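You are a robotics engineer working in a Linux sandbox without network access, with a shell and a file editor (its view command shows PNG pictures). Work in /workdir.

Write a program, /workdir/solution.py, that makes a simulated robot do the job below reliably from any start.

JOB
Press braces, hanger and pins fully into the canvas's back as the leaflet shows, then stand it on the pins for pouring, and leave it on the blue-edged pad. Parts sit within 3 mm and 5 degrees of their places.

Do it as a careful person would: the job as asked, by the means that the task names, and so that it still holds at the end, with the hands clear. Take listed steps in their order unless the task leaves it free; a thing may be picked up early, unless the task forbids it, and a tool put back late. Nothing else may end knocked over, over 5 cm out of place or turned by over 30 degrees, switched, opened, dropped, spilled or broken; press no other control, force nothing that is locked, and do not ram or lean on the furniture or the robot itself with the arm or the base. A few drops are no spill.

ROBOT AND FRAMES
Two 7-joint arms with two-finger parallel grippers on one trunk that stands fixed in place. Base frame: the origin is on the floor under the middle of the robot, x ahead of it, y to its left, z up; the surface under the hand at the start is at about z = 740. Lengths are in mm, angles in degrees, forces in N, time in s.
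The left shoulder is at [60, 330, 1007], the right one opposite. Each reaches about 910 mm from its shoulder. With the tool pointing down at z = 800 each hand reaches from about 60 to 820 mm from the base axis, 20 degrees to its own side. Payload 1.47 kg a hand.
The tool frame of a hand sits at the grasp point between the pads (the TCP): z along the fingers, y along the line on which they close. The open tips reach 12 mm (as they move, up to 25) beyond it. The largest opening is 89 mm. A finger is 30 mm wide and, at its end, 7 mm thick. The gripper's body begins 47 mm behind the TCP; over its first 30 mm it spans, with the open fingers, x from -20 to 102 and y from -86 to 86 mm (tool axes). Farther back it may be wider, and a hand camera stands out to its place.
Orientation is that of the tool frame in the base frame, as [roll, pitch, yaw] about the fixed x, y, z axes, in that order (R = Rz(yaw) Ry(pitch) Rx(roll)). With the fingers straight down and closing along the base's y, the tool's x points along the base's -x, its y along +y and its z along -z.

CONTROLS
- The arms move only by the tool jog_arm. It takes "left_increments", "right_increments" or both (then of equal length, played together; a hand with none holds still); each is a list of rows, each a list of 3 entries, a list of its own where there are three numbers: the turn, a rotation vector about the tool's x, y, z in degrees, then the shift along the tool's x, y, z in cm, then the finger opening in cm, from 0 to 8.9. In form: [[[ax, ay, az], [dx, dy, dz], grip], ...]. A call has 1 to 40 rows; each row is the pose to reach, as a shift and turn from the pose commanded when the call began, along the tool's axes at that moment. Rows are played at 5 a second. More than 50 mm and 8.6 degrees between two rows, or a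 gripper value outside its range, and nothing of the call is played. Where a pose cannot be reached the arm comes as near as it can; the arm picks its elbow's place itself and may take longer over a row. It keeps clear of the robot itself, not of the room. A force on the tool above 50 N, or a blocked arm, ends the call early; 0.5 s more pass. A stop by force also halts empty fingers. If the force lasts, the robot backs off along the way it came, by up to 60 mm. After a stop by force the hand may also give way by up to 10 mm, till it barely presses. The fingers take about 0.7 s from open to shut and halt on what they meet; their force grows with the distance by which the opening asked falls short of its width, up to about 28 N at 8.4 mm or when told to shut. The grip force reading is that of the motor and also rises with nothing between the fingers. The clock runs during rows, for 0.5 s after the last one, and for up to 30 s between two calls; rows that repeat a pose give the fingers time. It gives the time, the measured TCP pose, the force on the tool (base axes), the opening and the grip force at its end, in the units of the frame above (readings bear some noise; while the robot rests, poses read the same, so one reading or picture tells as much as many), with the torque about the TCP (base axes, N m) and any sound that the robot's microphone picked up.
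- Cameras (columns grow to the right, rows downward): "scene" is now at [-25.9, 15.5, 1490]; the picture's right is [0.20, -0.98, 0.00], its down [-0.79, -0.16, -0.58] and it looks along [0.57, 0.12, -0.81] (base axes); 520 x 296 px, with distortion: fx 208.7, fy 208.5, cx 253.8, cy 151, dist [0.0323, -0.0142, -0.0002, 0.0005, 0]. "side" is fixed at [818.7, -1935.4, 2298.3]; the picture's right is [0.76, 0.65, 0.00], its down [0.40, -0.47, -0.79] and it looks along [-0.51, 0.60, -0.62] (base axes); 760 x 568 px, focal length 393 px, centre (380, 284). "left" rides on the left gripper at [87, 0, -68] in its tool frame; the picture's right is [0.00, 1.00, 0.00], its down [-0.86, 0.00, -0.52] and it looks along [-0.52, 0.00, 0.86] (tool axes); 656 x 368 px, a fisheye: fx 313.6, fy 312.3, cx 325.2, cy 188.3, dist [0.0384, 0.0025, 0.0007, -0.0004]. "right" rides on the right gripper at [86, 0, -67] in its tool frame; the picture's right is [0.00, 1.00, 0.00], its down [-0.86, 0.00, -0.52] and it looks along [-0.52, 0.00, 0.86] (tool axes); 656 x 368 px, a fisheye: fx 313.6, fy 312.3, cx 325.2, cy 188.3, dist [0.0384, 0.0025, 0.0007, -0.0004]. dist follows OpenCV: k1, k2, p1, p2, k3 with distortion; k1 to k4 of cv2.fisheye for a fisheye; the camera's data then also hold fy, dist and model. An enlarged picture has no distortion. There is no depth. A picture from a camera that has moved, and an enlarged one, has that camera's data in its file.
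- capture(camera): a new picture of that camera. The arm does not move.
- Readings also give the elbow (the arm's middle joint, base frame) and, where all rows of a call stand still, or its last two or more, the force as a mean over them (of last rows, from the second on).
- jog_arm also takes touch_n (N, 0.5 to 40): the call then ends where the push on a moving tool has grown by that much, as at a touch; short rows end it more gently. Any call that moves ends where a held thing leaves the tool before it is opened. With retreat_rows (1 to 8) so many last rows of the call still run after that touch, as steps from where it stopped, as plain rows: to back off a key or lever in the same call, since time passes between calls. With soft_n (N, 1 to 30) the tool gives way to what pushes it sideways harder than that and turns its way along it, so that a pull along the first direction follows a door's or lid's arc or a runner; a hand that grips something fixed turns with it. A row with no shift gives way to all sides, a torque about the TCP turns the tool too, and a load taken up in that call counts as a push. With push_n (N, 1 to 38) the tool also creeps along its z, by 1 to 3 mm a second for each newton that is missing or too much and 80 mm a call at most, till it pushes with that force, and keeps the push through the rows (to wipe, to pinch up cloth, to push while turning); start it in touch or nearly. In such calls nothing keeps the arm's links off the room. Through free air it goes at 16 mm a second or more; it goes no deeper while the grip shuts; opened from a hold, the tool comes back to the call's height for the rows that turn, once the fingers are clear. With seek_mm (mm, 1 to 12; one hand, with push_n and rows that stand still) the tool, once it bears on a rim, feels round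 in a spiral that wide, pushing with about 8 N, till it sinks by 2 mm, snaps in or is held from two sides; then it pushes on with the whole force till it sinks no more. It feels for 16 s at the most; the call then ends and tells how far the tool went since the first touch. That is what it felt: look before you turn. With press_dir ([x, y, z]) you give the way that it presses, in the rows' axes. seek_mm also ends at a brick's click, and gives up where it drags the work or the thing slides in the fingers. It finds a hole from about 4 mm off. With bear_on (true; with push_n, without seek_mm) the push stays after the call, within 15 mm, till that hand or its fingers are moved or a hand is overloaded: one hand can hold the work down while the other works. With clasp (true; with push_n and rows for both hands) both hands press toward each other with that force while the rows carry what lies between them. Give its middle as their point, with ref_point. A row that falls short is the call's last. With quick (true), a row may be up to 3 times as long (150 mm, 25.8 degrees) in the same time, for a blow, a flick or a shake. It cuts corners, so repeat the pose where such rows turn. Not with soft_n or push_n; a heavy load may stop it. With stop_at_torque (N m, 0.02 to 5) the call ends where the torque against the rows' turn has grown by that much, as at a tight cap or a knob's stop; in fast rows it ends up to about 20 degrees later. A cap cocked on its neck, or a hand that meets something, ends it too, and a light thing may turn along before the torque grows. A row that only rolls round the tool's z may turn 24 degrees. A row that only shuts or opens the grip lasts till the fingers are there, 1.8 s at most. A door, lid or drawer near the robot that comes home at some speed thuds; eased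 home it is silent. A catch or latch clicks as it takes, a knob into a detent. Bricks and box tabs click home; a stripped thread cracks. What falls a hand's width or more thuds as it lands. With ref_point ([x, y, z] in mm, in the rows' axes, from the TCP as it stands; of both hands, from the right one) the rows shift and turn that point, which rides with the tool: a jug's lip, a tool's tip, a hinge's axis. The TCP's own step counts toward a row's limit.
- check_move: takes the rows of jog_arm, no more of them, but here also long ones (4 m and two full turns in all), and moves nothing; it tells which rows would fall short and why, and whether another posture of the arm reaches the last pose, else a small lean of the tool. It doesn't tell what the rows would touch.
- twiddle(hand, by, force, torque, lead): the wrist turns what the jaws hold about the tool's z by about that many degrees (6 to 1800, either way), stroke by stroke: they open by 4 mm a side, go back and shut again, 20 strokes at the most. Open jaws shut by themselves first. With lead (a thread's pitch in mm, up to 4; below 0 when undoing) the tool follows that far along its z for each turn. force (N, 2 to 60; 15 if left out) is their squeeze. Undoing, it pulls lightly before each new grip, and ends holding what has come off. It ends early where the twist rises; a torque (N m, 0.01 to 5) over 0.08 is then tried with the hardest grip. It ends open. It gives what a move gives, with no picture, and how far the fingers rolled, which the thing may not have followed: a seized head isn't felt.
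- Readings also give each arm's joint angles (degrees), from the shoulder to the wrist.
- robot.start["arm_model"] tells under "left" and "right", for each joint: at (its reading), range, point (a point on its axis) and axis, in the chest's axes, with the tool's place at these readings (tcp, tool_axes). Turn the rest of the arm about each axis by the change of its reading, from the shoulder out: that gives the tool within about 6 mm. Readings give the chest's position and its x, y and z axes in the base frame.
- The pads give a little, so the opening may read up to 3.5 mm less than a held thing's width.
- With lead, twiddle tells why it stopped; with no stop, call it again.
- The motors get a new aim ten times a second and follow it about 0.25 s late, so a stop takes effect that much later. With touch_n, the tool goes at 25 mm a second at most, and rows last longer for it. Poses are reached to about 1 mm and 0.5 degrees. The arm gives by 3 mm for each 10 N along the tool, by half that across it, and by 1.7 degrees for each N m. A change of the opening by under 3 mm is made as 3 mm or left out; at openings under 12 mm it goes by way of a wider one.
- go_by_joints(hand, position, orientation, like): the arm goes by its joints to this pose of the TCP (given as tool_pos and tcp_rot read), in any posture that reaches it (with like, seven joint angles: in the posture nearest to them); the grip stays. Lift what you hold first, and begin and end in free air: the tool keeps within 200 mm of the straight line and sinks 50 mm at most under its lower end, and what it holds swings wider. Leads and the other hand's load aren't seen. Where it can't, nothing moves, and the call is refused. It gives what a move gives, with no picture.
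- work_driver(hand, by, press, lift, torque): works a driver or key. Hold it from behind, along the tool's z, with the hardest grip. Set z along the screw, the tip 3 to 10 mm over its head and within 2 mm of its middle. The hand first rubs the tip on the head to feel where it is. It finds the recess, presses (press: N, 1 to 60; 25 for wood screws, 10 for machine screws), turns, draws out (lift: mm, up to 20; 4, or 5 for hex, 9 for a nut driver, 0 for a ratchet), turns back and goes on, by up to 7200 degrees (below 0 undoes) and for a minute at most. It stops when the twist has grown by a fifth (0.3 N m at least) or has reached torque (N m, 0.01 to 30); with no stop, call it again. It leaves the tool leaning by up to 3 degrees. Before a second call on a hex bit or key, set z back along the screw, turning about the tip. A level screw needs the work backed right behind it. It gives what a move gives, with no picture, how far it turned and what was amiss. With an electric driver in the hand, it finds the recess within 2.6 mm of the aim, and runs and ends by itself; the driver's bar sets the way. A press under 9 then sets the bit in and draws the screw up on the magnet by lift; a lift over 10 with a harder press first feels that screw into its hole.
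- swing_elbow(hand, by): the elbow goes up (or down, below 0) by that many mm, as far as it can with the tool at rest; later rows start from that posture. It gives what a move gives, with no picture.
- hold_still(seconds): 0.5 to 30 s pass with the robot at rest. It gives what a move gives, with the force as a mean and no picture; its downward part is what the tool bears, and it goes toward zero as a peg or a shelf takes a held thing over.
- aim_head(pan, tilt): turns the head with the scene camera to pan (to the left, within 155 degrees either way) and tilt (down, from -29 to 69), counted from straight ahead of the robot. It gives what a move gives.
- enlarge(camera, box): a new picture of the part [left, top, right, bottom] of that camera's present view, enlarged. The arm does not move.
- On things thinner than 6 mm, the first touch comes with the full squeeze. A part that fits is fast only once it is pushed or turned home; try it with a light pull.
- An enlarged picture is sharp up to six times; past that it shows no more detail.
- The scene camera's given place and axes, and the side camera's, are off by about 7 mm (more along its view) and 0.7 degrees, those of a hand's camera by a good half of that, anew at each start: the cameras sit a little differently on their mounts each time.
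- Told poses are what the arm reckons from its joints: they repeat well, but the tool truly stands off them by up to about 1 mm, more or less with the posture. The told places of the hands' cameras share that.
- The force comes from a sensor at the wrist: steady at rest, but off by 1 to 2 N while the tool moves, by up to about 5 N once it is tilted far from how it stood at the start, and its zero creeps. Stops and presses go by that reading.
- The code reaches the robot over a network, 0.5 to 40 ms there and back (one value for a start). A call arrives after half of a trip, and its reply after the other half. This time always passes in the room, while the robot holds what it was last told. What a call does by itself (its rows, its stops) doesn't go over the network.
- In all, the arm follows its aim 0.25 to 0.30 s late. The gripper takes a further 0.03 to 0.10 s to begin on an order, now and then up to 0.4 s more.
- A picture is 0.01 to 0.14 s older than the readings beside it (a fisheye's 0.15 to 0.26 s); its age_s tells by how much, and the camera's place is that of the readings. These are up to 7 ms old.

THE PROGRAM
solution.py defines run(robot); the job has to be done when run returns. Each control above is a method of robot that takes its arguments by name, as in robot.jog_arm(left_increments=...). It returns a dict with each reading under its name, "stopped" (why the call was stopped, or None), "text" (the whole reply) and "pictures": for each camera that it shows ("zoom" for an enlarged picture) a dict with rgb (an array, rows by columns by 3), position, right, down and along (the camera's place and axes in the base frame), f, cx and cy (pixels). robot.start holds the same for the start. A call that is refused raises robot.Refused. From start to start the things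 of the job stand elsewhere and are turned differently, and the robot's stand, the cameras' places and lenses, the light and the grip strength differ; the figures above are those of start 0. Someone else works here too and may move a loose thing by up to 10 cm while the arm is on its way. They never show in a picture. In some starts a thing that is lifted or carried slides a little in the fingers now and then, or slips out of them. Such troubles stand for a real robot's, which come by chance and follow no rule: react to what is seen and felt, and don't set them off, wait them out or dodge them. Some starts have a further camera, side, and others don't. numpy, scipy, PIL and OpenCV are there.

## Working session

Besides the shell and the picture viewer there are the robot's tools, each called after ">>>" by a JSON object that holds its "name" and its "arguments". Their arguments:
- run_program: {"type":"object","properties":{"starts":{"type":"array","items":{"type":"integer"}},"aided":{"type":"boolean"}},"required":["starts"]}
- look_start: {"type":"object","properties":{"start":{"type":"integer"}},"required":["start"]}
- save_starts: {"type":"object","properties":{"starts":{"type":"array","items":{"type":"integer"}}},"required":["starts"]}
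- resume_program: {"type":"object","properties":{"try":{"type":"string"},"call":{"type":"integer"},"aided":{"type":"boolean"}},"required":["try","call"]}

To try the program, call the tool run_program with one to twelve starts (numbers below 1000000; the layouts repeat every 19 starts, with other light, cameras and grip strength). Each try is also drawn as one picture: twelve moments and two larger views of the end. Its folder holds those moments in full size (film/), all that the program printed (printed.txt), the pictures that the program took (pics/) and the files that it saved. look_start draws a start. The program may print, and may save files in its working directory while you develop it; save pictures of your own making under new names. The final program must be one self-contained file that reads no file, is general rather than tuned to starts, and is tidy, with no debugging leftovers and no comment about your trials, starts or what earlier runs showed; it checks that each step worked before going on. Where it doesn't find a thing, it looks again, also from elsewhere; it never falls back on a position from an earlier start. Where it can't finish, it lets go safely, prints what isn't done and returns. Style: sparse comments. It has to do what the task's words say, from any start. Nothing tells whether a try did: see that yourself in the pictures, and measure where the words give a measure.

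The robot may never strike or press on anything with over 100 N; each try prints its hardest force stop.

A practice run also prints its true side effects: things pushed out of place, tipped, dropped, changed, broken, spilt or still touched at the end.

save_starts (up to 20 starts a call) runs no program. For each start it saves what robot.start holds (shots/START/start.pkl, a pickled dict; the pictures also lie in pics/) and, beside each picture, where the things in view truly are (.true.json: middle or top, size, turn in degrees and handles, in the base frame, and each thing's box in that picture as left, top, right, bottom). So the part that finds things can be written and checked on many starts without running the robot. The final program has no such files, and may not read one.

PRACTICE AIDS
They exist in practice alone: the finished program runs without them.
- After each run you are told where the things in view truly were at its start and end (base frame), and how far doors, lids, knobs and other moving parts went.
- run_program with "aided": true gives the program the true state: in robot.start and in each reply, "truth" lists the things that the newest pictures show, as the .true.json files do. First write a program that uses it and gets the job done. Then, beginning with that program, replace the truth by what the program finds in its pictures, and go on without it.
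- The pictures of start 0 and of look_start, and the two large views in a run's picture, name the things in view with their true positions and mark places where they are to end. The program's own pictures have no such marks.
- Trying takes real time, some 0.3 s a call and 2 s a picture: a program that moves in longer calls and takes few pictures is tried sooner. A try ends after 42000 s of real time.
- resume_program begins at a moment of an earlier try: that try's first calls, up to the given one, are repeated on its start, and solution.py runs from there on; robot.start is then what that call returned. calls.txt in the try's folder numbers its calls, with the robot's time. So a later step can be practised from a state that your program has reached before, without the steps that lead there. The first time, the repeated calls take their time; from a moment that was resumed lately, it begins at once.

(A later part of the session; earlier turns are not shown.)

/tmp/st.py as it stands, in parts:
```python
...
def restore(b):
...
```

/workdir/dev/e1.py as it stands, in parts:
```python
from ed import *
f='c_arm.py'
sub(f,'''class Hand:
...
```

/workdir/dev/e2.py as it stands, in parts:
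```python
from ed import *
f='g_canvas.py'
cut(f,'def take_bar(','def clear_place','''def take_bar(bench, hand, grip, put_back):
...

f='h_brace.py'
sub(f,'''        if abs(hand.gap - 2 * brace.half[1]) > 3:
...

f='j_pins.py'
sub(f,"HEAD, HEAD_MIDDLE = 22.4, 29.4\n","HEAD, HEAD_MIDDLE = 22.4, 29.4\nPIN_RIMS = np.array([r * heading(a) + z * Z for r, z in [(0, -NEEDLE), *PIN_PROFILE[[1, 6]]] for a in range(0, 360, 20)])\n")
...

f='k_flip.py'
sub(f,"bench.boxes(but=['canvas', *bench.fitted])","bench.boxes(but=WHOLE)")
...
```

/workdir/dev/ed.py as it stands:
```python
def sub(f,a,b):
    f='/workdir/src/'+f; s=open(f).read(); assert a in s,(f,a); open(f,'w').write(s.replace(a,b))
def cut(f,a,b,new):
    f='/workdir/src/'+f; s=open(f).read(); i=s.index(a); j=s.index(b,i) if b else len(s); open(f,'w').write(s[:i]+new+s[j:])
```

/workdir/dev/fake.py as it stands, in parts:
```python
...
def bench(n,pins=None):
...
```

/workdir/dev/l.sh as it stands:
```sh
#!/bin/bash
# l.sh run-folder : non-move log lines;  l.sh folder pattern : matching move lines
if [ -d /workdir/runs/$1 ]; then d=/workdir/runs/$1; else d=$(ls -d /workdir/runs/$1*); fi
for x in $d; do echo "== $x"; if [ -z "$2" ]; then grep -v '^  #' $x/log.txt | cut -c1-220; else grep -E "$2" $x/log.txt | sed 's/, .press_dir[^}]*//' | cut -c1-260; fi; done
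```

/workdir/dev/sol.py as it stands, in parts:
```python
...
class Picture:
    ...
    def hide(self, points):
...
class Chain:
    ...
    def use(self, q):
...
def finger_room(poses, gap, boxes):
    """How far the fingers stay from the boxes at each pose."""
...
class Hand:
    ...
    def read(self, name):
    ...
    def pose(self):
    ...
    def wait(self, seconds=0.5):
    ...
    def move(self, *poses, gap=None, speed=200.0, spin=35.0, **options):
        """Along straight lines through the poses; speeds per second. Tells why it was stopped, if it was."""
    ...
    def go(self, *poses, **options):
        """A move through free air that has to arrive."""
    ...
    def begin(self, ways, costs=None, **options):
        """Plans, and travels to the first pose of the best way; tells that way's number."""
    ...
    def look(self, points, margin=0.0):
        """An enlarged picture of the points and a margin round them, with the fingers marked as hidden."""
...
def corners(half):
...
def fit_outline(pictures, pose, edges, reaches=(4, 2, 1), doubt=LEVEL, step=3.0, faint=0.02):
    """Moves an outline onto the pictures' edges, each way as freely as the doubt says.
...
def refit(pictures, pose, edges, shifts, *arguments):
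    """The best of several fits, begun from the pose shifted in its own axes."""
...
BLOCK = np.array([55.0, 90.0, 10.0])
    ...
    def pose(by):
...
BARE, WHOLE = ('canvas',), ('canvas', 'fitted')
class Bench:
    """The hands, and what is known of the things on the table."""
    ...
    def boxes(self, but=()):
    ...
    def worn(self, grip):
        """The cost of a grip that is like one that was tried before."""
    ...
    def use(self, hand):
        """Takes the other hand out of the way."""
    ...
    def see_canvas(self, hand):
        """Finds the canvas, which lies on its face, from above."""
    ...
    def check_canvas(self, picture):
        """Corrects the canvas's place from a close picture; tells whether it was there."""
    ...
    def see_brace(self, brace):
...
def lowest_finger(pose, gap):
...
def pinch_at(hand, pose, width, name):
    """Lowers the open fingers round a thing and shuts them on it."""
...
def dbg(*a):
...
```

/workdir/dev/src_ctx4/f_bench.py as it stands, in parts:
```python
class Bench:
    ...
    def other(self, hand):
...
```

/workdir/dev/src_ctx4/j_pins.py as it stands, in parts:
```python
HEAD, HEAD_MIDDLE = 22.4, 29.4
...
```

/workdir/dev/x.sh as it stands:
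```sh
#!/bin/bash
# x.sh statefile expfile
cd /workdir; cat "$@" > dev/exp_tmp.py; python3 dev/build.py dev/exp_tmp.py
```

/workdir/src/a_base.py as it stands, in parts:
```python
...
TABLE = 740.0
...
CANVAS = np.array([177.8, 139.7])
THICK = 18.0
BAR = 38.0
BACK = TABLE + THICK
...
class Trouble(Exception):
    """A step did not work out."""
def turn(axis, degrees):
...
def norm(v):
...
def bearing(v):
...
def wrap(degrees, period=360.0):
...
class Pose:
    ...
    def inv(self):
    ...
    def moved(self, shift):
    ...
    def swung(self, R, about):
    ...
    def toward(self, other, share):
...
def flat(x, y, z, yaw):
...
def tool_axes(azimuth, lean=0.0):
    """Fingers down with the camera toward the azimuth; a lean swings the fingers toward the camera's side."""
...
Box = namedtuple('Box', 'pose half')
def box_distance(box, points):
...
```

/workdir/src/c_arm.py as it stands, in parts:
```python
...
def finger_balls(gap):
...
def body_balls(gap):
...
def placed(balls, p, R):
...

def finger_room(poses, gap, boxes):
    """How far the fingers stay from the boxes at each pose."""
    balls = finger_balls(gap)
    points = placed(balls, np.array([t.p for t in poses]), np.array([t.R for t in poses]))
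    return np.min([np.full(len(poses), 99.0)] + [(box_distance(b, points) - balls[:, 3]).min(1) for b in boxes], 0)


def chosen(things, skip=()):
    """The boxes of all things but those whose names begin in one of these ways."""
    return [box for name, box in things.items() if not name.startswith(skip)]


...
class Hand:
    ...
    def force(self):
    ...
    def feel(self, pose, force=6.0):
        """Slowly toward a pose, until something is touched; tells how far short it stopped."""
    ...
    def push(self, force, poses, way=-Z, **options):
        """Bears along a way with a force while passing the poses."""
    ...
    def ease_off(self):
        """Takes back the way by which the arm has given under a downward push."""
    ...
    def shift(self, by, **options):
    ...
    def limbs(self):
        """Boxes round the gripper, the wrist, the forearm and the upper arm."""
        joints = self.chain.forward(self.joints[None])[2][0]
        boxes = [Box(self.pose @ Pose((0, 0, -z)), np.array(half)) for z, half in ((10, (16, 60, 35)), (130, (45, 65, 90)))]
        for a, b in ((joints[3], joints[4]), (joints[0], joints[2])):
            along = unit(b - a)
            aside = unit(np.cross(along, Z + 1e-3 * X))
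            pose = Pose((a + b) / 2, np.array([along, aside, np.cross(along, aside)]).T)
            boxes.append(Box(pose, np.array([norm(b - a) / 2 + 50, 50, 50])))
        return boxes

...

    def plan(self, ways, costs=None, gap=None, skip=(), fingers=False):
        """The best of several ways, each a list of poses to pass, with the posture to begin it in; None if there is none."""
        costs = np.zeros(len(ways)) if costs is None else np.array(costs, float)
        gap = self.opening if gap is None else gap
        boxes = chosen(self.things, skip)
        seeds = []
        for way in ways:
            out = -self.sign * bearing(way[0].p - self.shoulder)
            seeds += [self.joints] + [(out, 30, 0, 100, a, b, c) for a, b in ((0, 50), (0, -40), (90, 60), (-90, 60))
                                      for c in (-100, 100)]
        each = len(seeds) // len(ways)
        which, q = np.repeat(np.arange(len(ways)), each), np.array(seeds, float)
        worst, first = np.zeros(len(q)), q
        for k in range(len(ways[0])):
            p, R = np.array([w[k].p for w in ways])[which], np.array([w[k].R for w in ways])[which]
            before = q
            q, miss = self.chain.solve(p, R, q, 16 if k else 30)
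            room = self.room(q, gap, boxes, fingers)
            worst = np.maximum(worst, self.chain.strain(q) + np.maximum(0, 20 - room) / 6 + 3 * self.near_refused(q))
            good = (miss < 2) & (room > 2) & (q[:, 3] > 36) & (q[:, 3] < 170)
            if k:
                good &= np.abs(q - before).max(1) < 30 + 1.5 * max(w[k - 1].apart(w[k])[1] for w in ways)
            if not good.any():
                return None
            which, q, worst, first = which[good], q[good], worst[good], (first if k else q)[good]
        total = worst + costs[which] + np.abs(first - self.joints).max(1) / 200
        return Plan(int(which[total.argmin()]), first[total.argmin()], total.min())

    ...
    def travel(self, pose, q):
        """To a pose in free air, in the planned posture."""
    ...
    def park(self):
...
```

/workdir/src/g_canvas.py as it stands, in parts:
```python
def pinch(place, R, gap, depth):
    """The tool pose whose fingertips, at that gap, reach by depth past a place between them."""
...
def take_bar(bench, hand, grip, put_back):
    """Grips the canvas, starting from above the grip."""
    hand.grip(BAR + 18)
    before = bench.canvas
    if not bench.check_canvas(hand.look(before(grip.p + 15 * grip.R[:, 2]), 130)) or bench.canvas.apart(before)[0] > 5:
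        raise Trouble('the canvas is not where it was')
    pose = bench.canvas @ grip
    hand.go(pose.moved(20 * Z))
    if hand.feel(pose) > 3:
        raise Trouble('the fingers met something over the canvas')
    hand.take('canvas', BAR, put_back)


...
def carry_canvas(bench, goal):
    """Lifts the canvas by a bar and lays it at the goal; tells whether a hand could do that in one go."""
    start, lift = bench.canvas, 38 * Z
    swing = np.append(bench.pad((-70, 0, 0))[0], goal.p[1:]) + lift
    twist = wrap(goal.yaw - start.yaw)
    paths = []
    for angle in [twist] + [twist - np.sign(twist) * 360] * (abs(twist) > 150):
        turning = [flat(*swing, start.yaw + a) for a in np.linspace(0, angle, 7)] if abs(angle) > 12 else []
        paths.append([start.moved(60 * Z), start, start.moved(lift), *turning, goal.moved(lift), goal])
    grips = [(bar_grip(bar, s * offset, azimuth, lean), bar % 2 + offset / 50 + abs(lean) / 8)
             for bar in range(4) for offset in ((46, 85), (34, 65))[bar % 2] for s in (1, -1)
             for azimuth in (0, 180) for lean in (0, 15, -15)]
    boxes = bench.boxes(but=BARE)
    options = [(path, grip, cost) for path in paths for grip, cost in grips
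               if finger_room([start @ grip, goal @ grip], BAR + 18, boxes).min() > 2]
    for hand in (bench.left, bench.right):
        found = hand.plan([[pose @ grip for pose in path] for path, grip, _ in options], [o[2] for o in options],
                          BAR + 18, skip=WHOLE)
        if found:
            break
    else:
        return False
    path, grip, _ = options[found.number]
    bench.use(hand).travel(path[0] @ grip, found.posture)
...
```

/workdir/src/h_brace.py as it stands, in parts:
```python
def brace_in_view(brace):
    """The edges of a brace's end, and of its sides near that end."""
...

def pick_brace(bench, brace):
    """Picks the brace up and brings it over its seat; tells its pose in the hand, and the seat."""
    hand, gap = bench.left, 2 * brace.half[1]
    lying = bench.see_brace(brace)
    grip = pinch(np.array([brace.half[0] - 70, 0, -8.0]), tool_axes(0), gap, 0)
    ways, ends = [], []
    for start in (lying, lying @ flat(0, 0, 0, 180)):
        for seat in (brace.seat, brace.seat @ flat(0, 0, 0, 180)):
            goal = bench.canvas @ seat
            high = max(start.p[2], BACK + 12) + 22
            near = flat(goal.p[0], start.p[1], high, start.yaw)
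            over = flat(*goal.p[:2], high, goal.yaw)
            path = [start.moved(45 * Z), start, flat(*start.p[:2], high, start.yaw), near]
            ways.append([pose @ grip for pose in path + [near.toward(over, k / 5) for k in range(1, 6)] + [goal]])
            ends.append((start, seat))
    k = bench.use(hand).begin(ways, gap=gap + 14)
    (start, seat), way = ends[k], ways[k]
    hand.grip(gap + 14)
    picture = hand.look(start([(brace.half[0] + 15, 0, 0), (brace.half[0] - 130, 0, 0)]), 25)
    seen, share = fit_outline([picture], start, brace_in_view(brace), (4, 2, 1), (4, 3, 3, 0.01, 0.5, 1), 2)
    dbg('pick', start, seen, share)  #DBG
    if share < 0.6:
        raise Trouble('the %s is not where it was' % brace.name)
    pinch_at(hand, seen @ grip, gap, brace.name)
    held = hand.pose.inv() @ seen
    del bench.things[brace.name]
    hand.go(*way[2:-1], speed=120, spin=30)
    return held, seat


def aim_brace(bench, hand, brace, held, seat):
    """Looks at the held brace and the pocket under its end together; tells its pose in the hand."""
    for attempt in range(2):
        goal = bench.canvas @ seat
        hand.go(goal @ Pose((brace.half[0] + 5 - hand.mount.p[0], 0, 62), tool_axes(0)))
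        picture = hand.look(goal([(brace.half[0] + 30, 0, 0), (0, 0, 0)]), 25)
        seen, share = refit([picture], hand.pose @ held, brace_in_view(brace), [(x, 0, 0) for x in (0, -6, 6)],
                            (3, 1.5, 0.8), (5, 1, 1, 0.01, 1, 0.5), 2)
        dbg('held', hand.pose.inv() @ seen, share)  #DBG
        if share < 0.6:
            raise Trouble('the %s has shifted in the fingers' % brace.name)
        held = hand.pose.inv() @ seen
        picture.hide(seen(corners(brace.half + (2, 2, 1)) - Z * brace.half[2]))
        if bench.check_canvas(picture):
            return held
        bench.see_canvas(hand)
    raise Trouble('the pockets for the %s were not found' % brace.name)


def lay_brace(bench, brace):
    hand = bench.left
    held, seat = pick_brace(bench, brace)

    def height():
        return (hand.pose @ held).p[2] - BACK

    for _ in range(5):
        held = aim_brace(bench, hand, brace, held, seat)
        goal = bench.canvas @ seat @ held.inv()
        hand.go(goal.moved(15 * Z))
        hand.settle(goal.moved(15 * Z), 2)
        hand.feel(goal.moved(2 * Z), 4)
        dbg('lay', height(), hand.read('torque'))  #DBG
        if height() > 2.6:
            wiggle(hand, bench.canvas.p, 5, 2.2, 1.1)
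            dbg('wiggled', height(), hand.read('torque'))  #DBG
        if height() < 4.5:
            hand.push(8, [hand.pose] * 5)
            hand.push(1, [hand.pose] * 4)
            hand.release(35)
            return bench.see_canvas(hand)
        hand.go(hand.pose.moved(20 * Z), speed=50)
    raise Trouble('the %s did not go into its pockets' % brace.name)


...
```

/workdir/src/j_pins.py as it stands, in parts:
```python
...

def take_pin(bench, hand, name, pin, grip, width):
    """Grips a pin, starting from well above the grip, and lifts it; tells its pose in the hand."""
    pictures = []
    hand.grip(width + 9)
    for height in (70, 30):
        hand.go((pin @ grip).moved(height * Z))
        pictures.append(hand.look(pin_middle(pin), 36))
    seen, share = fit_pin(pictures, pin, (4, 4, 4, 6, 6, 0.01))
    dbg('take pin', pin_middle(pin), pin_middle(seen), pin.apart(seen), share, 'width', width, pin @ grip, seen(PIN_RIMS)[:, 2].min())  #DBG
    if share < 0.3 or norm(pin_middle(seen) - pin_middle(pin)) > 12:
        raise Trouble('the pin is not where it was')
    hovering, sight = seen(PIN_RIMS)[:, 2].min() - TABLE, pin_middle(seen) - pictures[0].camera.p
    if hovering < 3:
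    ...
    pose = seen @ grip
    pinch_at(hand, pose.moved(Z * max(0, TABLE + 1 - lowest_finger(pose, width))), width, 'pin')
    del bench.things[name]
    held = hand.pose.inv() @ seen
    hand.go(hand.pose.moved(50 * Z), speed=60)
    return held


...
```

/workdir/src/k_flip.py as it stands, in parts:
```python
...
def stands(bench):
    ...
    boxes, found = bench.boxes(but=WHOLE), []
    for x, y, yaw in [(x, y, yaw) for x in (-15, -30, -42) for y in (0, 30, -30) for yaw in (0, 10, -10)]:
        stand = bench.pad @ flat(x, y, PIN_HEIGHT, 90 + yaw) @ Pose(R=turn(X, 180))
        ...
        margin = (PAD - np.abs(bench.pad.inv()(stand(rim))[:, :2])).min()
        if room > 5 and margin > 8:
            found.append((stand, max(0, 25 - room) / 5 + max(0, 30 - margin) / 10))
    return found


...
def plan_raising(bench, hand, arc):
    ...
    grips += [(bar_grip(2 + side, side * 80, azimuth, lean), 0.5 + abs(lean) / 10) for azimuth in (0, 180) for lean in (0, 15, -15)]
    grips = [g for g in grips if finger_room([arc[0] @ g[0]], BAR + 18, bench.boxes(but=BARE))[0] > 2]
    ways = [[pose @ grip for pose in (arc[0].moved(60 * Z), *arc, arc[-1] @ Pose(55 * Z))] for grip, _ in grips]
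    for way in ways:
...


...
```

```bash
cd /workdir/dev; cat > /tmp/e.py <<'E'
from ed import *
sub('k_flip.py','''[(x, y, yaw) for x in (-15, -30, -42) for y in (0, 30, -30) for yaw in (0, 10, -10)]''','product((-15, -30, -42, -52), (0, 30, -30), (0, 10, -10))')
sub('k_flip.py','margin > 8','margin > 0')
sub('g_canvas.py','''    start, lift = bench.canvas, 38 * Z
    swing = np.append(bench.pad((-70, 0, 0))[0], goal.p[1:]) + lift
    twist = wrap(goal.yaw - start.yaw)
''','''    start, lift, boxes = bench.canvas, 50 * Z, bench.boxes(but=WHOLE)
    swing = min(bench.pad([(x, y, THICK) for x in (-70, -50, -85) for y in range(-40, 41, 10)]),
                key=lambda p: max(0, norm(CANVAS) + 15 - min(box_distance(b, p) for b in boxes)) + norm(p - goal.p) / 20) + lift
    twist = wrap(goal.yaw - start.yaw)
''')
sub('g_canvas.py','''    boxes = bench.boxes(but=BARE)
    options = [(path, grip, cost) for path in paths for grip, cost in grips
               if finger_room([start @ grip, goal @ grip], BAR + 18, boxes).min() > 2]
''','''    options = [(path, grip, cost + bench.worn(start @ grip)) for path in paths for grip, cost in grips
               if finger_room([start @ grip], BAR + 18, bench.boxes(but=BARE))[0] > 2
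               and finger_room([goal @ grip], BAR + 18, boxes)[0] > 2]
''')
sub('g_canvas.py','''    hand.grip(BAR + 18)
    before = bench.canvas
''','''    hand.grip(BAR + 18)
    before = bench.canvas
    bench.tried.append(before @ grip)
''')
sub('k_flip.py','''    grips = [g for g in grips if finger_room([arc[0] @ g[0]], BAR + 18, bench.boxes(but=BARE))[0] > 2]
''','''    grips = [(grip, cost + bench.worn(arc[0] @ grip) / 2) for grip, cost in grips
             if finger_room([arc[0] @ grip], BAR + 18, bench.boxes(but=BARE))[0] > 2]
''')
cut('h_brace.py','def pick_brace(','def lay_brace(','''def pick_brace(bench, brace):
    """Picks the brace up and brings it over its seat; tells the grip, its pose in the hand, and the seat."""
    hand, gap = bench.left, 2 * brace.half[1]
    lying = bench.see_brace(brace)
    ways, costs, choices = [], [], []
    for end, seat, lean in product((0, 180), (brace.seat, brace.seat @ flat(0, 0, 0, 180)), (0, 12, 24)):
        grip = pinch(np.array([brace.half[0] - 70, 0, lean / 8 - 8]), tool_axes(0, lean), gap, 0)
        start, goal = lying @ flat(0, 0, 0, end), bench.canvas @ seat
        high = max(start.p[2], BACK + 12) + 22
        near, over = flat(goal.p[0], start.p[1], high, start.yaw), flat(*goal.p[:2], high, goal.yaw)
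        path = [start.moved(45 * Z), start, flat(*start.p[:2], high, start.yaw), near]
        ways.append([pose @ grip for pose in path + [near.toward(over, k / 5) for k in range(1, 6)] + [goal]])
        costs.append(lean / 6 + bench.worn(start @ grip) / 2)
        choices.append((start, grip, seat))
    k = bench.use(hand).begin(ways, costs, gap=gap + 14)
    (start, grip, seat), way = choices[k], ways[k]
    bench.tried.append(start @ grip)
    hand.grip(gap + 14)
    picture = hand.look(start([(brace.half[0] + 15, 0, 0), (brace.half[0] - 130, 0, 0)]), 25)
    seen, share = fit_outline([picture], start, brace_in_view(brace), (4, 2, 1), (4, 3, 3, 0.01, 0.5, 1), 2)
    dbg('pick', start, seen, share)  #DBG
    if share < 0.6:
        raise Trouble('the %s is not where it was' % brace.name)
    pinch_at(hand, seen @ grip, gap, brace.name)
    held = hand.pose.inv() @ seen
    del bench.things[brace.name]
    hand.go(*way[2:-1], speed=120, spin=30)
    return grip, held, seat


def aim_brace(bench, hand, brace, grip, held, seat):
    """Looks at the held brace and the pocket under its end together; tells its pose in the hand."""
    for _ in range(2):
        goal = bench.canvas @ seat
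        hand.go(goal @ Pose((-12, 0, 45)) @ grip)
        picture = hand.look(goal([(brace.half[0] + 30, 0, 0), (0, 0, 0)]), 25)
        seen, share = refit([picture], hand.pose @ held, brace_in_view(brace), [(x, 0, 0) for x in (0, -6, 6)],
                            (3, 1.5, 0.8), (5, 1, 1, 0.01, 1, 0.5), 2)
        dbg('held', hand.pose.inv() @ seen, share)  #DBG
        if share < 0.6:
            raise Trouble('the %s has shifted in the fingers' % brace.name)
        held = hand.pose.inv() @ seen
        picture.hide(seen(corners(brace.half + (2, 2, 1)) - Z * brace.half[2]))
        if bench.check_canvas(picture):
            return held
        bench.see_canvas(hand)
    raise Trouble('the pockets for the %s were not found' % brace.name)


''')
sub('h_brace.py','    held, seat = pick_brace','    grip, held, seat = pick_brace')
sub('h_brace.py','aim_brace(bench, hand, brace, held, seat)\n        goal','aim_brace(bench, hand, brace, grip, held, seat)\n        goal')
E
./py /tmp/e.py; python3 build.py; cd ..; awk '/^STATE 559/{f=1} /call 650/{f=0} f' runs/033_start11/log.txt | grep -vE "^(back|canvas|   ->)" | grep -E '^pin|take pin|#(59[0-9]|60[0-9]|61[0-3])' | cut -c1-200;  grep -H "take pin" runs/033_start1[34]/log.txt | cut -c1-220 | grep -E ' 77[0-9]\.'
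```

```text
pin [ 516.58 -286.16  750.92] -164.80 84.49 0.83
pin [ 521.01 -157.03  792.55] -84.62 7.07 0.91
pin [ 548.13 -271.53  750.52] -27.03 87.17 0.86
take pin [ 521.01 -157.03  792.55] [ 520.42 -157.21  795.22] (2.729376260567049, 0.09922844695060935) 0.94 width 22.40 <[ 503.8 -152.7  809. ] [-166.6  -61.3  -32. ]> 768.34
  #591 pic {'camera': 'right', 'box': [265, 188, 407, 330]}
  #592 789s jog r [502.9, -153.0, 870.8] [-166.8, -61.3, -31.8] F [0.0, -2.4, -3.3] g 22.80 q [58, 29, -6, 139, 77, -56, -6]   
  #593 792s go_ r [323.0, 157.9, 870.7] [-179.9, -33.3, 60.1] F [0.6, 1.4, -4.4] g 22.80 q [78, 12, -14, 136, 17, -1, -11]   
  #594 792s jog r [322.3, 156.3, 842.3] [-179.8, -33.0, 59.7] F [-0.5, -0.3, -2.9] g 22.80 q [71, 16, -6, 137, 20, -5, -14]   
  #596 pic {'camera': 'right', 'box': [191, 0, 469, 228]}
  #597 pic {'camera': 'right', 'box': [263, 174, 404, 315]}
  #598 796s jog r [320.7, 156.3, 870.1] [-179.5, -32.9, 59.5] F [0.7, 1.0, -6.0] g 22.80 q [79, 11, -14, 137, 18, 0, -12]   
  #600 798s go_ r [463.8, 51.6, 1053.6] [-179.9, -29.1, 43.8] F [-2.6, -0.5, -2.0] g 22.80 q [43, -5, 0, 120, 1, 36, -1]   
  #601 799s jog r [463.8, 52.8, 1053.4] [-179.9, -29.0, 43.9] F [-0.5, -0.4, -3.9] g 22.80 q [43, -5, 0, 120, 1, 36, -1]   
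  #603 pic {'camera': 'right', 'box': [145, 0, 502, 358]}
  #604 802s jog r [464.0, 52.7, 1083.9] [179.9, -29.1, 44.0] F [0.4, 0.6, -4.8] g 22.10 q [43, -6, 1, 116, 0, 42, -1]   
  #606 pic {'camera': 'right', 'box': [129, 0, 517, 368]}
  #607 805s jog r [464.3, 51.7, 1055.1] [179.8, -29.1, 44.0] F [0.0, 1.2, -5.0] g 22.10 q [43, -5, 1, 120, 0, 37, -1]   
  #609 pic {'camera': 'right', 'box': [90, 0, 557, 368]}
  #610 807s jog r [463.0, 52.2, 1083.2] [180.0, -28.8, 44.0] F [-0.8, -1.1, -3.2] g 22.10 q [42, -6, 1, 116, 0, 42, -1]   
  #613 811s jog r [462.7, 51.3, 1087.1] [179.9, -29.4, 44.0] F [-0.3, -0.3, -0.8] g 0.00 q [42, -7, 1, 116, 0, 42, -1]  stopped in row 1 (right hand): the held thing left the tool; the commanded pose 
runs/033_start13/log.txt:take pin [ 605.7  -224.63  776.1 ] [ 605.17 -224.96  777.88] (1.850630768978578, 0.7422622356880157) 0.97 width 22.40 <[ 591.7 -236.7  791.7] [-177.8  -64.9   38. ]> 750.80
runs/033_start13/log.txt:take pin [ 441.38 -199.33  750.34] [ 444.45 -203.4   754.21] (6.381226989550067, 0.2348181651396534) 0.52 width 22.40 <[ 449.7 -210.7  770. ] [180.   20.7 -53.9]> 743.91
runs/033_start13/log.txt:take pin [ 446.52 -163.24  747.9 ] [ 446.84 -163.07  750.  ] (2.220748707376491, 0.4367675440406186) 0.95 width 22.40 <[ 457.8 -167.2  770. ] [180.   21.  -19.4]> 739.81
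runs/033_start14/log.txt:take pin [ 579.02 -166.71  776.56] [ 578.84 -166.41  778.38] (1.8586036601487137, 0.26630546186247195) 0.98 width 22.40 <[ 570.  -181.7  793.3] [177.7 -61.4  62. ]> 751.36
runs/033_start14/log.txt:take pin [ 334.44 -210.35  750.81] [ 333.63 -209.82  750.21] (1.1923190180766348, 0.43653382564803594) 0.96 width 22.40 <[ 328.  -197.8  770.5] [180.   20.6 117.3]> 739.81
```

```bash
cd /workdir; awk '/^STATE 424/{f=1} /^STATE 559/{f=0} f' runs/033_start11/log.txt | grep -vE "^(back|canvas|   ->)" | sed -n '1,62p' | grep -E '^pin|take pin|TROUBLE|held|#4(4[0-9]|5[0-9]|6[0-9])' | cut -c1-200; grep -A9 "take pin \[ 605.7 " runs/033_start13/log.txt | cut -c1-200
```

```text
  #440 603s go_ r [479.9, -233.7, 1065.7] [179.8, -29.4, 13.7] F [-0.4, -0.6, -0.6] g 88.80 q [13, -31, 0, 140, 0, 41, -1]   
  #441 604s jog r [480.1, -233.7, 1065.5] [-179.6, -28.8, 13.3] F [-0.3, -0.7, -0.5] g 88.80 q [13, -30, 0, 140, 1, 42, -1]   
  #443 pic {'camera': 'right', 'box': [163, 0, 488, 368]}
pin [ 406.61 -283.81  751.58] 15.19 86.71 0.87
pin [ 516.8  -286.29  750.22] -164.15 87.25 0.78
pin [ 548.48 -271.57  750.47] -26.99 86.02 0.86
pin [ 516.7  -165.61  776.59] -16.64 0.25 0.87
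  #444 609s go_ r [616.0, -264.1, 967.8] [152.0, -39.6, 46.6] F [-0.1, -1.0, -0.7] g 88.80 q [-4, 1, 5, 139, -33, -8, -1]   
  #445 611s go_ r [507.6, -181.3, 870.1] [-179.4, -65.0, 59.5] F [0.5, -0.1, -2.4] g 88.80 q [-22, 32, 8, 137, -81, -58, 12]   
  #446 612s jog r [507.8, -182.6, 861.4] [-179.3, -65.0, 59.5] F [0.4, 0.0, -2.2] g 88.80 q [-22, 34, 8, 136, -80, -58, 10]   
  #447 613s jog r [507.6, -181.4, 862.4] [-179.4, -65.0, 59.5] F [0.3, -0.1, -2.3] g 30.80 q [-22, 34, 8, 136, -80, -58, 10]   
  #448 614s jog r [506.9, -182.7, 861.1] [-179.4, -65.0, 59.5] F [0.4, 0.1, -2.2] g 30.80 q [-22, 34, 8, 137, -80, -58, 10]   
  #450 pic {'camera': 'right', 'box': [275, 240, 389, 354]}
  #451 616s jog r [507.9, -181.7, 822.2] [-179.5, -65.1, 59.7] F [0.8, -0.1, -2.4] g 30.80 q [-22, 41, 8, 135, -77, -59, 3]   
  #453 pic {'camera': 'right', 'box': [263, 211, 403, 351]}
take pin [ 516.7  -165.61  776.59] [ 516.93 -167.15  777.42] (1.755626250767417, 0.779365849649706) 0.99 width 22.40 <[ 507.5 -181.7  792.2] [-179.4  -64.9   59.5]> 750.35
  #454 618s jog r [507.4, -183.0, 812.6] [179.7, -65.4, 59.9] F [0.2, -0.1, -2.1] g 30.80 q [-22, 43, 8, 135, -76, -60, 0]   
  #455 618s jog r [507.7, -183.7, 812.8] [179.7, -65.3, 60.3] F [0.5, 0.0, -2.2] g 30.80 q [-22, 43, 8, 135, -76, -60, 1]   
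  #456 620s jog r [507.5, -183.3, 792.9] [178.7, -65.6, 61.3] F [0.2, 0.2, -2.2] g 30.80 q [-22, 47, 8, 134, -75, -60, -3] {'touch_n': 4}  
  #457 623s jog r [507.7, -183.3, 792.7] [178.4, -65.6, 61.9] F [1.0, 0.1, -2.4] g 22.30 q [-22, 47, 8, 133, -76, -60, -3]   
  #458 624s jog r [507.3, -183.3, 842.1] [178.6, -65.4, 61.6] F [0.2, -0.2, -5.5] g 22.30 q [-22, 38, 8, 136, -79, -59, 5]   
  #460 pic {'camera': 'right', 'box': [263, 189, 406, 331]}
held pin <[-20.6   0.   30.1] [180. -65.   0.]> <[-18.2  -0.3  35.3] [179.7 -51.3  -0.1]> 1.00 22.80
  #461 628s jog r [545.9, -150.5, 838.7] [-179.2, -51.1, 43.8] F [0.5, -1.1, -3.7] g 22.80 q [-12, 26, 12, 142, -53, -38, 10]   
  #463 pic {'camera': 'right', 'box': [201, 12, 458, 268]}
  #464 pic {'camera': 'right', 'box': [264, 184, 405, 325]}
held pin <[-18.2  -0.3  35.3] [179.7 -51.3  -0.1]> <[-12.8  -2.6  41.3] [-176.6  -32.5   -0.4]> 0.97 22.30
  #465 632s jog r [609.7, -82.9, 825.9] [176.0, -32.9, 47.0] F [3.7, 2.1, 4.5] g 22.30 q [-26, 37, 45, 119, -65, 9, 22]   
  #467 634s jog r [609.2, -83.6, 825.2] [176.0, -33.0, 46.8] F [-1.4, 0.1, 12.1] g 22.30 q [-26, 37, 45, 119, -65, 8, 23]   
TROUBLE fitting the first pin the right hand did not get to its place (out of reach) call 468
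  #469 636s jog r [607.4, -86.6, 859.7] [176.1, -31.9, 46.5] F [0.1, -0.6, -3.0] g 22.30 q [-33, 35, 54, 120, -56, 14, 15]   
take pin [ 605.7  -224.63  776.1 ] [ 605.17 -224.96  777.88] (1.850630768978578, 0.7422622356880157) 0.97 width 22.40 <[ 591.7 -236.7  791.7] [-177.8  -64.9   38. ]> 750.80
  #442 600s jog r [590.8, -237.5, 813.3] [-178.8, -65.4, 39.0] F [0.4, -0.2, 0.2] g 30.80 q [-24, 44, 12, 132, -56, -56, -1]   
  #443 600s jog r [590.9, -236.6, 813.0] [-179.9, -65.2, 39.6] F [0.4, -0.3, 0.3] g 30.80 q [-24, 44, 12, 133, -54, -56, -2]   
  #444 602s jog r [591.3, -236.8, 793.5] [-179.8, -65.2, 40.0] F [0.5, -0.1, 0.2] g 30.80 q [-24, 48, 11, 131, -54, -57, -4] {'touch_n': 4}  
  #445 605s jog r [591.3, -236.9, 793.4] [-179.8, -65.2, 40.0] F [0.6, -0.5, 0.3] g 22.90 q [-24, 48, 11, 131, -54, -57, -4]   
  #446 607s jog r [590.9, -236.5, 843.7] [-179.9, -65.2, 40.1] F [0.5, -0.3, 0.0] g 22.90 q [-25, 39, 13, 134, -57, -54, 3]   
  #448 pic {'camera': 'right', 'box': [252, 205, 395, 348]}
held pin <[-20.6  -0.   30.1] [180. -65.   0.]> <[-20.7   0.   30. ] [-179.7  -63.4    0. ]> 0.99 22.90
  #449 610s jog r [591.1, -237.7, 870.1] [-179.7, -65.2, 39.9] F [0.7, -0.2, 0.1] g 22.90 q [-26, 34, 13, 135, -60, -53, 7]   
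  #450 611s go_ r [567.0, -70.1, 869.6] [179.5, -63.3, 30.5] F [0.2, -0.4, -0.2] g 22.90 q [18, 29, 8, 143, -4, -54, -4]   
```

```bash
cd /workdir; cat > /tmp/exp.py <<'E'
def run(robot):
    b=Bench(robot); restore(b); h=b.right; h.opening=0
    def show(t): h.wait(0.6); dbg(t,h.pose,h.force,h.read('torque'),h.gap)
    start=h.pose; show('grip')
    axis=np.array([516.93,-167.15,760])
    for z in (2,4,7,10,14):
        h.move(start.moved(z*Z),speed=20); show('up %d'%z)
    h.move(start,speed=20); show('down')
    dbg('twisting')
    h.move(*[start.swung(turn(Z,a),axis).moved(z*Z) for z,a in ((1,8),(2,-8),(3,8),(4,-8),(6,8),(8,-8),(10,8),(12,-8),(15,0))],speed=20); show('twisted')
    h.move(start,speed=20); show('down')
    dbg('soft')
    h.move(start.moved(15*Z),speed=10,soft_n=1); show('soft')
    h.look(axis,80)
E
sed 's/^RESUMED=.*/RESUMED=457/' runs/033_start11/state424.py > /tmp/st.py; dev/x.sh /tmp/st.py /tmp/exp.py
```

```text
(no output)
```

>>> {"name": "resume_program", "arguments": {"try": "runs/033_start11", "call": 457, "aided": true}}

```text
start 11: the program ran to its end; ended at 653 s after 28 calls; force stops 0; side effects: pour pin is still touched; pour pin does not stay where it was left; picture: runs/036_start11/film.png
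truly, at the start (base frame, mm): blue-edged pad top [505.0, 120.0, 740.0], turned -90.0 degrees; pouring canvas middle [539.0, 105.0, 749.0], turned 176.0 degrees; long brace middle [571.0, 474.0, 765.0], turned 3.0 degrees; short brace middle [574.0, 418.0, 765.0], turned -87.0 degrees; sawtooth hanger middle [338.0, -288.0, 746.0], turned 26.0 degrees; red push pin middle [402.0, -287.0, 750.0], turned -93.0 degrees; red push pin middle [517.0, -167.0, 770.0], turned 50.0 degrees; red push pin middle [544.0, -270.0, 750.0], turned -118.0 degrees; red push pin middle [523.0, -286.0, 750.0], turned -56.0 degrees; pin block middle [480.0, -195.0, 750.0], turned -90.0 degrees; brace rest middle [572.0, 446.0, 750.0], turned -87.0 degrees
truly, at the end (base frame, mm): blue-edged pad top [505.0, 120.0, 740.0], turned -90.0 degrees; pouring canvas middle [497.0, 81.0, 749.0], turned 90.0 degrees; long brace middle [497.0, 81.0, 753.0], turned -90.0 degrees; short brace middle [497.0, 81.0, 753.0], turned -90.0 degrees; sawtooth hanger middle [371.0, 81.0, 758.0], turned 90.0 degrees; red push pin middle [402.0, -287.0, 750.0], turned -93.0 degrees; red push pin middle [515.0, -167.0, 782.0], turned 43.0 degrees; red push pin middle [544.0, -270.0, 750.0], turned -118.0 degrees; pin block middle [475.0, -189.0, 754.0], turned -97.0 degrees; brace rest middle [572.0, 446.0, 750.0], turned -87.0 degrees; leaflet middle [841.0, 105.0, 873.0], turned -89.0 degrees
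```

```bash
cd /workdir; dev/l.sh 036
```

```text
== /workdir/runs/036_start11
grip <[ 507.6 -183.   793.4] [178.3 -65.6  61.7]> [ 0.4 -0.2 -2. ] [ 0.26 -0.12  0.13] 22.30
up 2 <[ 507.8 -182.9  794.2] [178.1 -65.5  61.9]> [ 0.6 -0.4 -3.9] [ 0.13 -0.08  0.1 ] 22.30
up 4 <[ 507.9 -183.   798.2] [178.1 -65.5  61.8]> [ 1.1 -0.3 -4.6] [ 0.21 -0.13  0.12] 22.30
up 7 <[ 507.3 -182.8  800. ] [178.7 -65.8  61.4]> [ 1.   0.2 -4.5] [ 0.17 -0.16  0.06] 22.80
up 10 <[ 507.2 -183.1  803.3] [178.5 -65.6  61.7]> [ 1.4  0.1 -3.7] [ 0.17 -0.09  0.07] 22.80
up 14 <[ 508.  -183.2  807.3] [178.1 -65.5  61.9]> [ 1.2 -0.1 -3.9] [ 0.17 -0.09  0.11] 22.80
down <[ 507.8 -182.9  796.2] [177.8 -65.9  62.2]> [1.5 0.8 2.1] [ 0.34 -0.2   0.14] 22.80
twisting
twisted <[ 507.7 -183.3  805.8] [178.5 -65.3  61.3]> [ 1.3  0.  -3.7] [ 0.17 -0.09  0.09] 22.80
down <[ 507.2 -182.9  796.2] [178.3 -65.9  61.8]> [1.  0.4 1.8] [ 0.14 -0.12 -0.04] 22.80
soft
soft <[ 508.3 -182.5  805.1] [178.8 -65.1  61.2]> [ 1.3  0.9 -3.8] [ 0.27 -0.26  0.01] 22.30
```

```bash
cd /workdir/dev; cat > /tmp/e.py <<'E'
from ed import *
cut('c_arm.py','def finger_room(','def chosen(','''def ball_room(balls, poses, boxes):
    """How far balls that ride on the tool stay from the boxes at each pose."""
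    points = placed(balls, np.array([t.p for t in poses]), np.array([t.R for t in poses]))
    return np.min([np.full(len(poses), 99.0)] + [(box_distance(b, points) - balls[:, 3]).min(1) for b in boxes], 0)


def finger_room(poses, gap, boxes):
    return ball_room(finger_balls(gap), poses, boxes)


def gripper_boxes(pose, gap):
    parts = (((0, 0, -10), (16, gap / 2 + 14, 35)), ((0, 0, -130), (45, 65, 90)), ((75, 0, -88), (32, 22, 26)))
    return [Box(pose @ Pose(middle), np.array(half)) for middle, half in parts]


''')
sub('c_arm.py','''        boxes = [Box(self.pose @ Pose((0, 0, -z)), np.array(half)) for z, half in ((10, (16, 60, 35)), (130, (45, 65, 90)))]
''','''        boxes = gripper_boxes(self.pose, self.gap)
''')
sub('c_arm.py','''def plan(self, ways, costs=None, gap=None, skip=(), fingers=False):''','''def plan(self, ways, costs=None, gap=None, skip=(), fingers=False, avoid=()):''')
sub('c_arm.py','''        boxes = chosen(self.things, skip)
        seeds''','''        boxes = chosen(self.things, skip) + list(avoid)
        seeds''')
sub('j_pins.py','''def take_pin(''','''def hold_block(bench, hand, pin, grip):
    """Sets a hand's fingertips on the block beside a pin that the other hand is about to pull out."""
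    block = bench.things['block'].pose
    avoid = hand.other.limbs() + [box for z in (0, 35) for box in gripper_boxes((pin @ grip).moved(z * Z), HEAD + 9)]
    options, socket = [], block.inv()(pin.p)[:2]
    for spot in product(range(-36, 37, 18), range(-72, 73, 18)):
        away = spot - socket
        leverage = 1 / np.min((BLOCK[:2] - np.sign(away) * spot) / (np.abs(away) + 1e-6))
        place = block((*spot, BLOCK[2]))
        for a, lean, spin in product((0, 35, -35), (0, 20, 35), (0, 50, -50, 100, -100)):
            R = tool_axes(bearing(place - hand.shoulder) + a, lean) @ turn(Z, spin)
            options.append((pinch(place + lean / 4 * Z, R, 0, 0), 3 * leverage + lean / 20 + abs(spin) / 200))
    room = ball_room(np.vstack([finger_balls(0), body_balls(0)]), [pose for pose, _ in options], avoid + bench.boxes('block'))
    options = sorted((o for o, r in zip(options, room) if r > 14), key=lambda option: option[1])
    for batch in (options[:60], options[60::12]):
        ways = [[pose @ Pose(-60 * Z), pose] for pose, _ in batch]
        found = batch and hand.plan(ways, [cost for _, cost in batch], 0, avoid=avoid)
        if found:
            above, pose = ways[found.number]
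            dbg('hold block', pose, pin, batch[found.number][1], found.cost)  #DBG
            hand.grip(0)
            hand.travel(above, found.posture)
            hand.go(pose @ Pose(-18 * Z), pose.moved(12 * Z), speed=80)
            hand.feel(pose.moved(-12 * Z), 3)
            return hand.push(15, [hand.pose] * 10, soft_n=1)
    return None


def take_pin(''')
sub('j_pins.py','''    pictures = []
    hand.grip(width + 9)
''','''    pictures = []
    hand.grip(width + 9)
    planted = pin.R[2, 2] > 0.95 and 'block' in bench.things and box_distance(bench.things['block'], pin.p) < 6
    helped = planted and hold_block(bench, hand.other, pin, grip)
''')
sub('j_pins.py','''    pinch_at(hand, pose.moved(Z * max(0, TABLE + 1 - lowest_finger(pose, width))), width, 'pin')
    del bench.things[name]
    held = hand.pose.inv() @ seen
    hand.go(hand.pose.moved(50 * Z), speed=60)
    return held
''','''    unloaded = hand.force[2]
    pinch_at(hand, pose.moved(Z * max(0, TABLE + 1 - lowest_finger(pose, width))), width, 'pin')
    del bench.things[name]
    held = hand.pose.inv() @ seen
    if planted:
        for k in range(10):  #DBG
            hand.shift(2 * Z, speed=10); hand.wait(); dbg('pull', hand.pose, hand.force, hand.other.force, hand.gap)  #DBG
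        hand.shift(22 * Z, speed=12)
        hand.wait()
        if hand.force[2] < unloaded - 1.3:
            raise Trouble('the pin is stuck in its block')
    hand.go(hand.pose.moved((50 - 22 * planted) * Z), speed=60)
    if helped:
        hand.other.ease_off()
        hand.other.go(hand.other.pose @ Pose(-70 * Z))
        hand.other.park()
    return held
''')
E
./py /tmp/e.py; cd ..; cat > /tmp/exp.py <<'E'
STEPS=STEPS[:11]
E
sed 's/return 8$/return 10/' runs/033_start11/state424.py | grep -v scene_error > /tmp/st.py; tail -2 /tmp/st.py;  dev/x.sh /tmp/st.py /tmp/exp.py
```

```text
 for h in (b.left,b.right): h.opening=0 if h.read("gripper_force")>5 else min(h.gap,OPEN)
 return 10
```

>>> {"name": "resume_program", "arguments": {"try": "runs/033_start11", "call": 424, "aided": true}}

```text
start 11: the program ran to its end; ended at 771 s after 156 calls; force stops 1, the hardest at 50 N; side effects: none; picture: runs/037_start11/film.png
truly, at the start (base frame, mm): blue-edged pad top [505.0, 120.0, 740.0], turned -90.0 degrees; pouring canvas middle [539.0, 105.0, 749.0], turned 176.0 degrees; long brace middle [571.0, 474.0, 765.0], turned 3.0 degrees; short brace middle [574.0, 418.0, 765.0], turned -87.0 degrees; sawtooth hanger middle [338.0, -288.0, 746.0], turned 26.0 degrees; red push pin middle [402.0, -287.0, 750.0], turned -93.0 degrees; red push pin middle [517.0, -167.0, 770.0], turned 50.0 degrees; red push pin middle [544.0, -270.0, 750.0], turned -118.0 degrees; red push pin middle [523.0, -286.0, 750.0], turned -56.0 degrees; pin block middle [480.0, -195.0, 750.0], turned -90.0 degrees; brace rest middle [572.0, 446.0, 750.0], turned -87.0 degrees
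truly, at the end (base frame, mm): blue-edged pad top [505.0, 120.0, 740.0], turned -90.0 degrees; pouring canvas middle [496.0, 81.0, 749.0], turned 90.0 degrees; long brace middle [496.0, 81.0, 753.0], turned -90.0 degrees; short brace middle [496.0, 81.0, 753.0], turned -90.0 degrees; sawtooth hanger middle [370.0, 81.0, 758.0], turned 90.0 degrees; red push pin middle [617.0, -78.0, 769.0], turned -65.0 degrees; red push pin middle [529.0, -159.0, 773.0], turned 43.0 degrees; red push pin middle [544.0, -270.0, 750.0], turned -118.0 degrees; red push pin middle [523.0, -286.0, 750.0], turned -56.0 degrees; brace rest middle [572.0, 446.0, 750.0], turned -87.0 degrees; pin block middle [485.0, -182.0, 750.0], turned -98.0 degrees
While fitting the first pin: the pin is stuck in its block.
The canvas stands on its pins on the pad.
```

```bash
cd /workdir; dev/l.sh 037
```

```text
== /workdir/runs/037_start11
pin [ 406.46 -283.93  750.66] 15.23 86.59 0.85
pin [ 516.55 -286.13  750.32] -164.42 85.37 0.78
pin [ 548.18 -271.5   750.38] -26.83 87.06 0.88
pin [ 516.47 -165.62  776.48] 2.78 1.10 0.86
hold block <[ 434.8 -146.8  788.3] [-151.8  -21.6 -107.3]> <[ 516.2 -165.6  760.6] [-0.1  1.1 -0. ]> 6.05 6.78
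crowded route 1.32
take pin [ 516.47 -165.62  776.48] [ 516.69 -167.59  779.84] (3.9060469704446517, 1.292992963138609) 0.87 width 22.40 <[ 507.5 -181.7  792.2] [-177.9  -64.4   58.1]> 752.77
pull <[ 507.8 -183.9  795.5] [179.7 -64.8  60.2]> [ 2.3 -1.6 -6.6] [-2.3 -0.8 13.6] 22.30
pull <[ 507.6 -183.7  797.4] [179.4 -64.9  60.5]> [ -0.2  -1.4 -11.5] [-3.8  1.3 16.2] 22.30
pull <[ 507.5 -183.4  799.6] [179.4 -64.8  60.5]> [ -0.3  -1.4 -12.3] [-4.6  1.7 17.5] 22.30
pull <[ 507.3 -183.7  801.6] [179.4 -64.8  60.5]> [ -0.3  -1.4 -12.9] [-5.5  2.5 18.7] 22.30
pull <[ 507.  -183.5  803.3] [179.4 -64.8  60.5]> [  0.4  -1.6 -13.3] [-5.8  2.4 19.6] 22.30
pull <[ 507.  -183.3  805. ] [179.4 -64.8  60.5]> [ -0.1  -1.4 -13.8] [-6.3  3.3 20.4] 22.30
pull <[ 506.6 -183.4  807. ] [179.4 -64.8  60.5]> [  0.   -1.5 -14.2] [-6.8  3.7 21.2] 22.30
pull <[ 506.6 -183.3  808.7] [179.4 -64.8  60.5]> [  0.2  -1.5 -14.5] [-6.9  3.3 21.6] 22.30
pull <[ 506.5 -183.2  810.7] [179.4 -64.7  60.5]> [ -0.2  -1.7 -15. ] [-7.2  3.9 22.6] 22.30
pull <[ 506.7 -183.3  812.9] [179.4 -64.7  60.5]> [ -0.4  -1.8 -15.5] [-7.4  3.9 23.5] 22.30
TROUBLE fitting the first pin the pin is stuck in its block call 490
canvas 0.79 <[497.8  82.4 758. ] [-0.  -0.  90.1]> [np.float64(0.7876872993784517), np.float64(0.17743440710772557)]
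back up 1.89
   -> <[497.8  82.  758. ] [-0.  -0.  90.1]> [{'centre': [497.0, 81.0, 749.0], 'yaw': 90.0, 'tilt': 0}]
lay out <[496.7  80.6 758. ] [ 0.   0.  90.2]> 1.74 0.06
pin [ 529.56 -158.25  779.26] -5.03 11.94 0.82
pin [ 406.59 -283.98  750.98] 15.36 86.29 0.83
pin [ 516.53 -286.13  751.01] -164.47 84.57 0.72
pin [ 548.03 -271.4   751.06] -27.01 87.50 0.83
take pin [ 406.59 -283.98  750.98] [ 407.63 -283.27  751.19] (1.2705556206197286, 0.4071103006933419) 0.96 width 22.40 <[ 420.4 -280.2  770.5] [180.   21.3  15.4]> 740.98
held pin <[-20.6  -0.   30.1] [180. -65.  -0.]> <[-20.7  -0.5  30.1] [179.5 -65.2   0. ]> 1.00 22.30
held pin <[-20.7  -0.5  30.1] [179.5 -65.2   0. ]> <[-20.4  -0.1  30.5] [179.3 -64.7  -0. ]> 0.99 22.30
check canvas <[495.4  82.9 758. ] [-0.  -0.  90.1]> 0.82 [0.86 0.76]
holes [array([ 0.52, -0.79, -0.  ])]
lay 8.45 [ 1.1  0.1 -4.7] <[ 7.8 -1.1 -3.4] [-0.1 -0.4 -0. ]>
pushed 6.28 [ 0.8 -0.7  6.8] <[ 5.4 -0.2 -2.3] [ 0.1  1.2 -0.2]>
pushed 5.68 [ 0.8 -0.1 12.4] <[ 4.6 -0.1 -2.3] [ 0.1  1.5 -0.5]>
held pin <[-20.4  -0.1  30.5] [179.3 -64.7  -0. ]> <[-20.9  -0.2  29.5] [179.4 -66.9   0.1]> 0.99 22.30
set [ 0.76 -0.44 -5.59] 1.19
check canvas <[494.7  82.4 758. ] [-0. -0. 90.]> 0.72 [0.72 0.72]
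press right 0 pin 2 [-158.8  -120.6    31.75] 5.18
    12 [-0.9 -1.5 11.5] [ 0.96 -0.1   4.98] 0
    20 [-0.7 -0.8 20.3] [0.96 0.1  4.18] 0
    26 [ 0.  -0.7 -0.5] [ 0.66 -0.3   0.28] 1
STATE 576 11 clock 763.80
```

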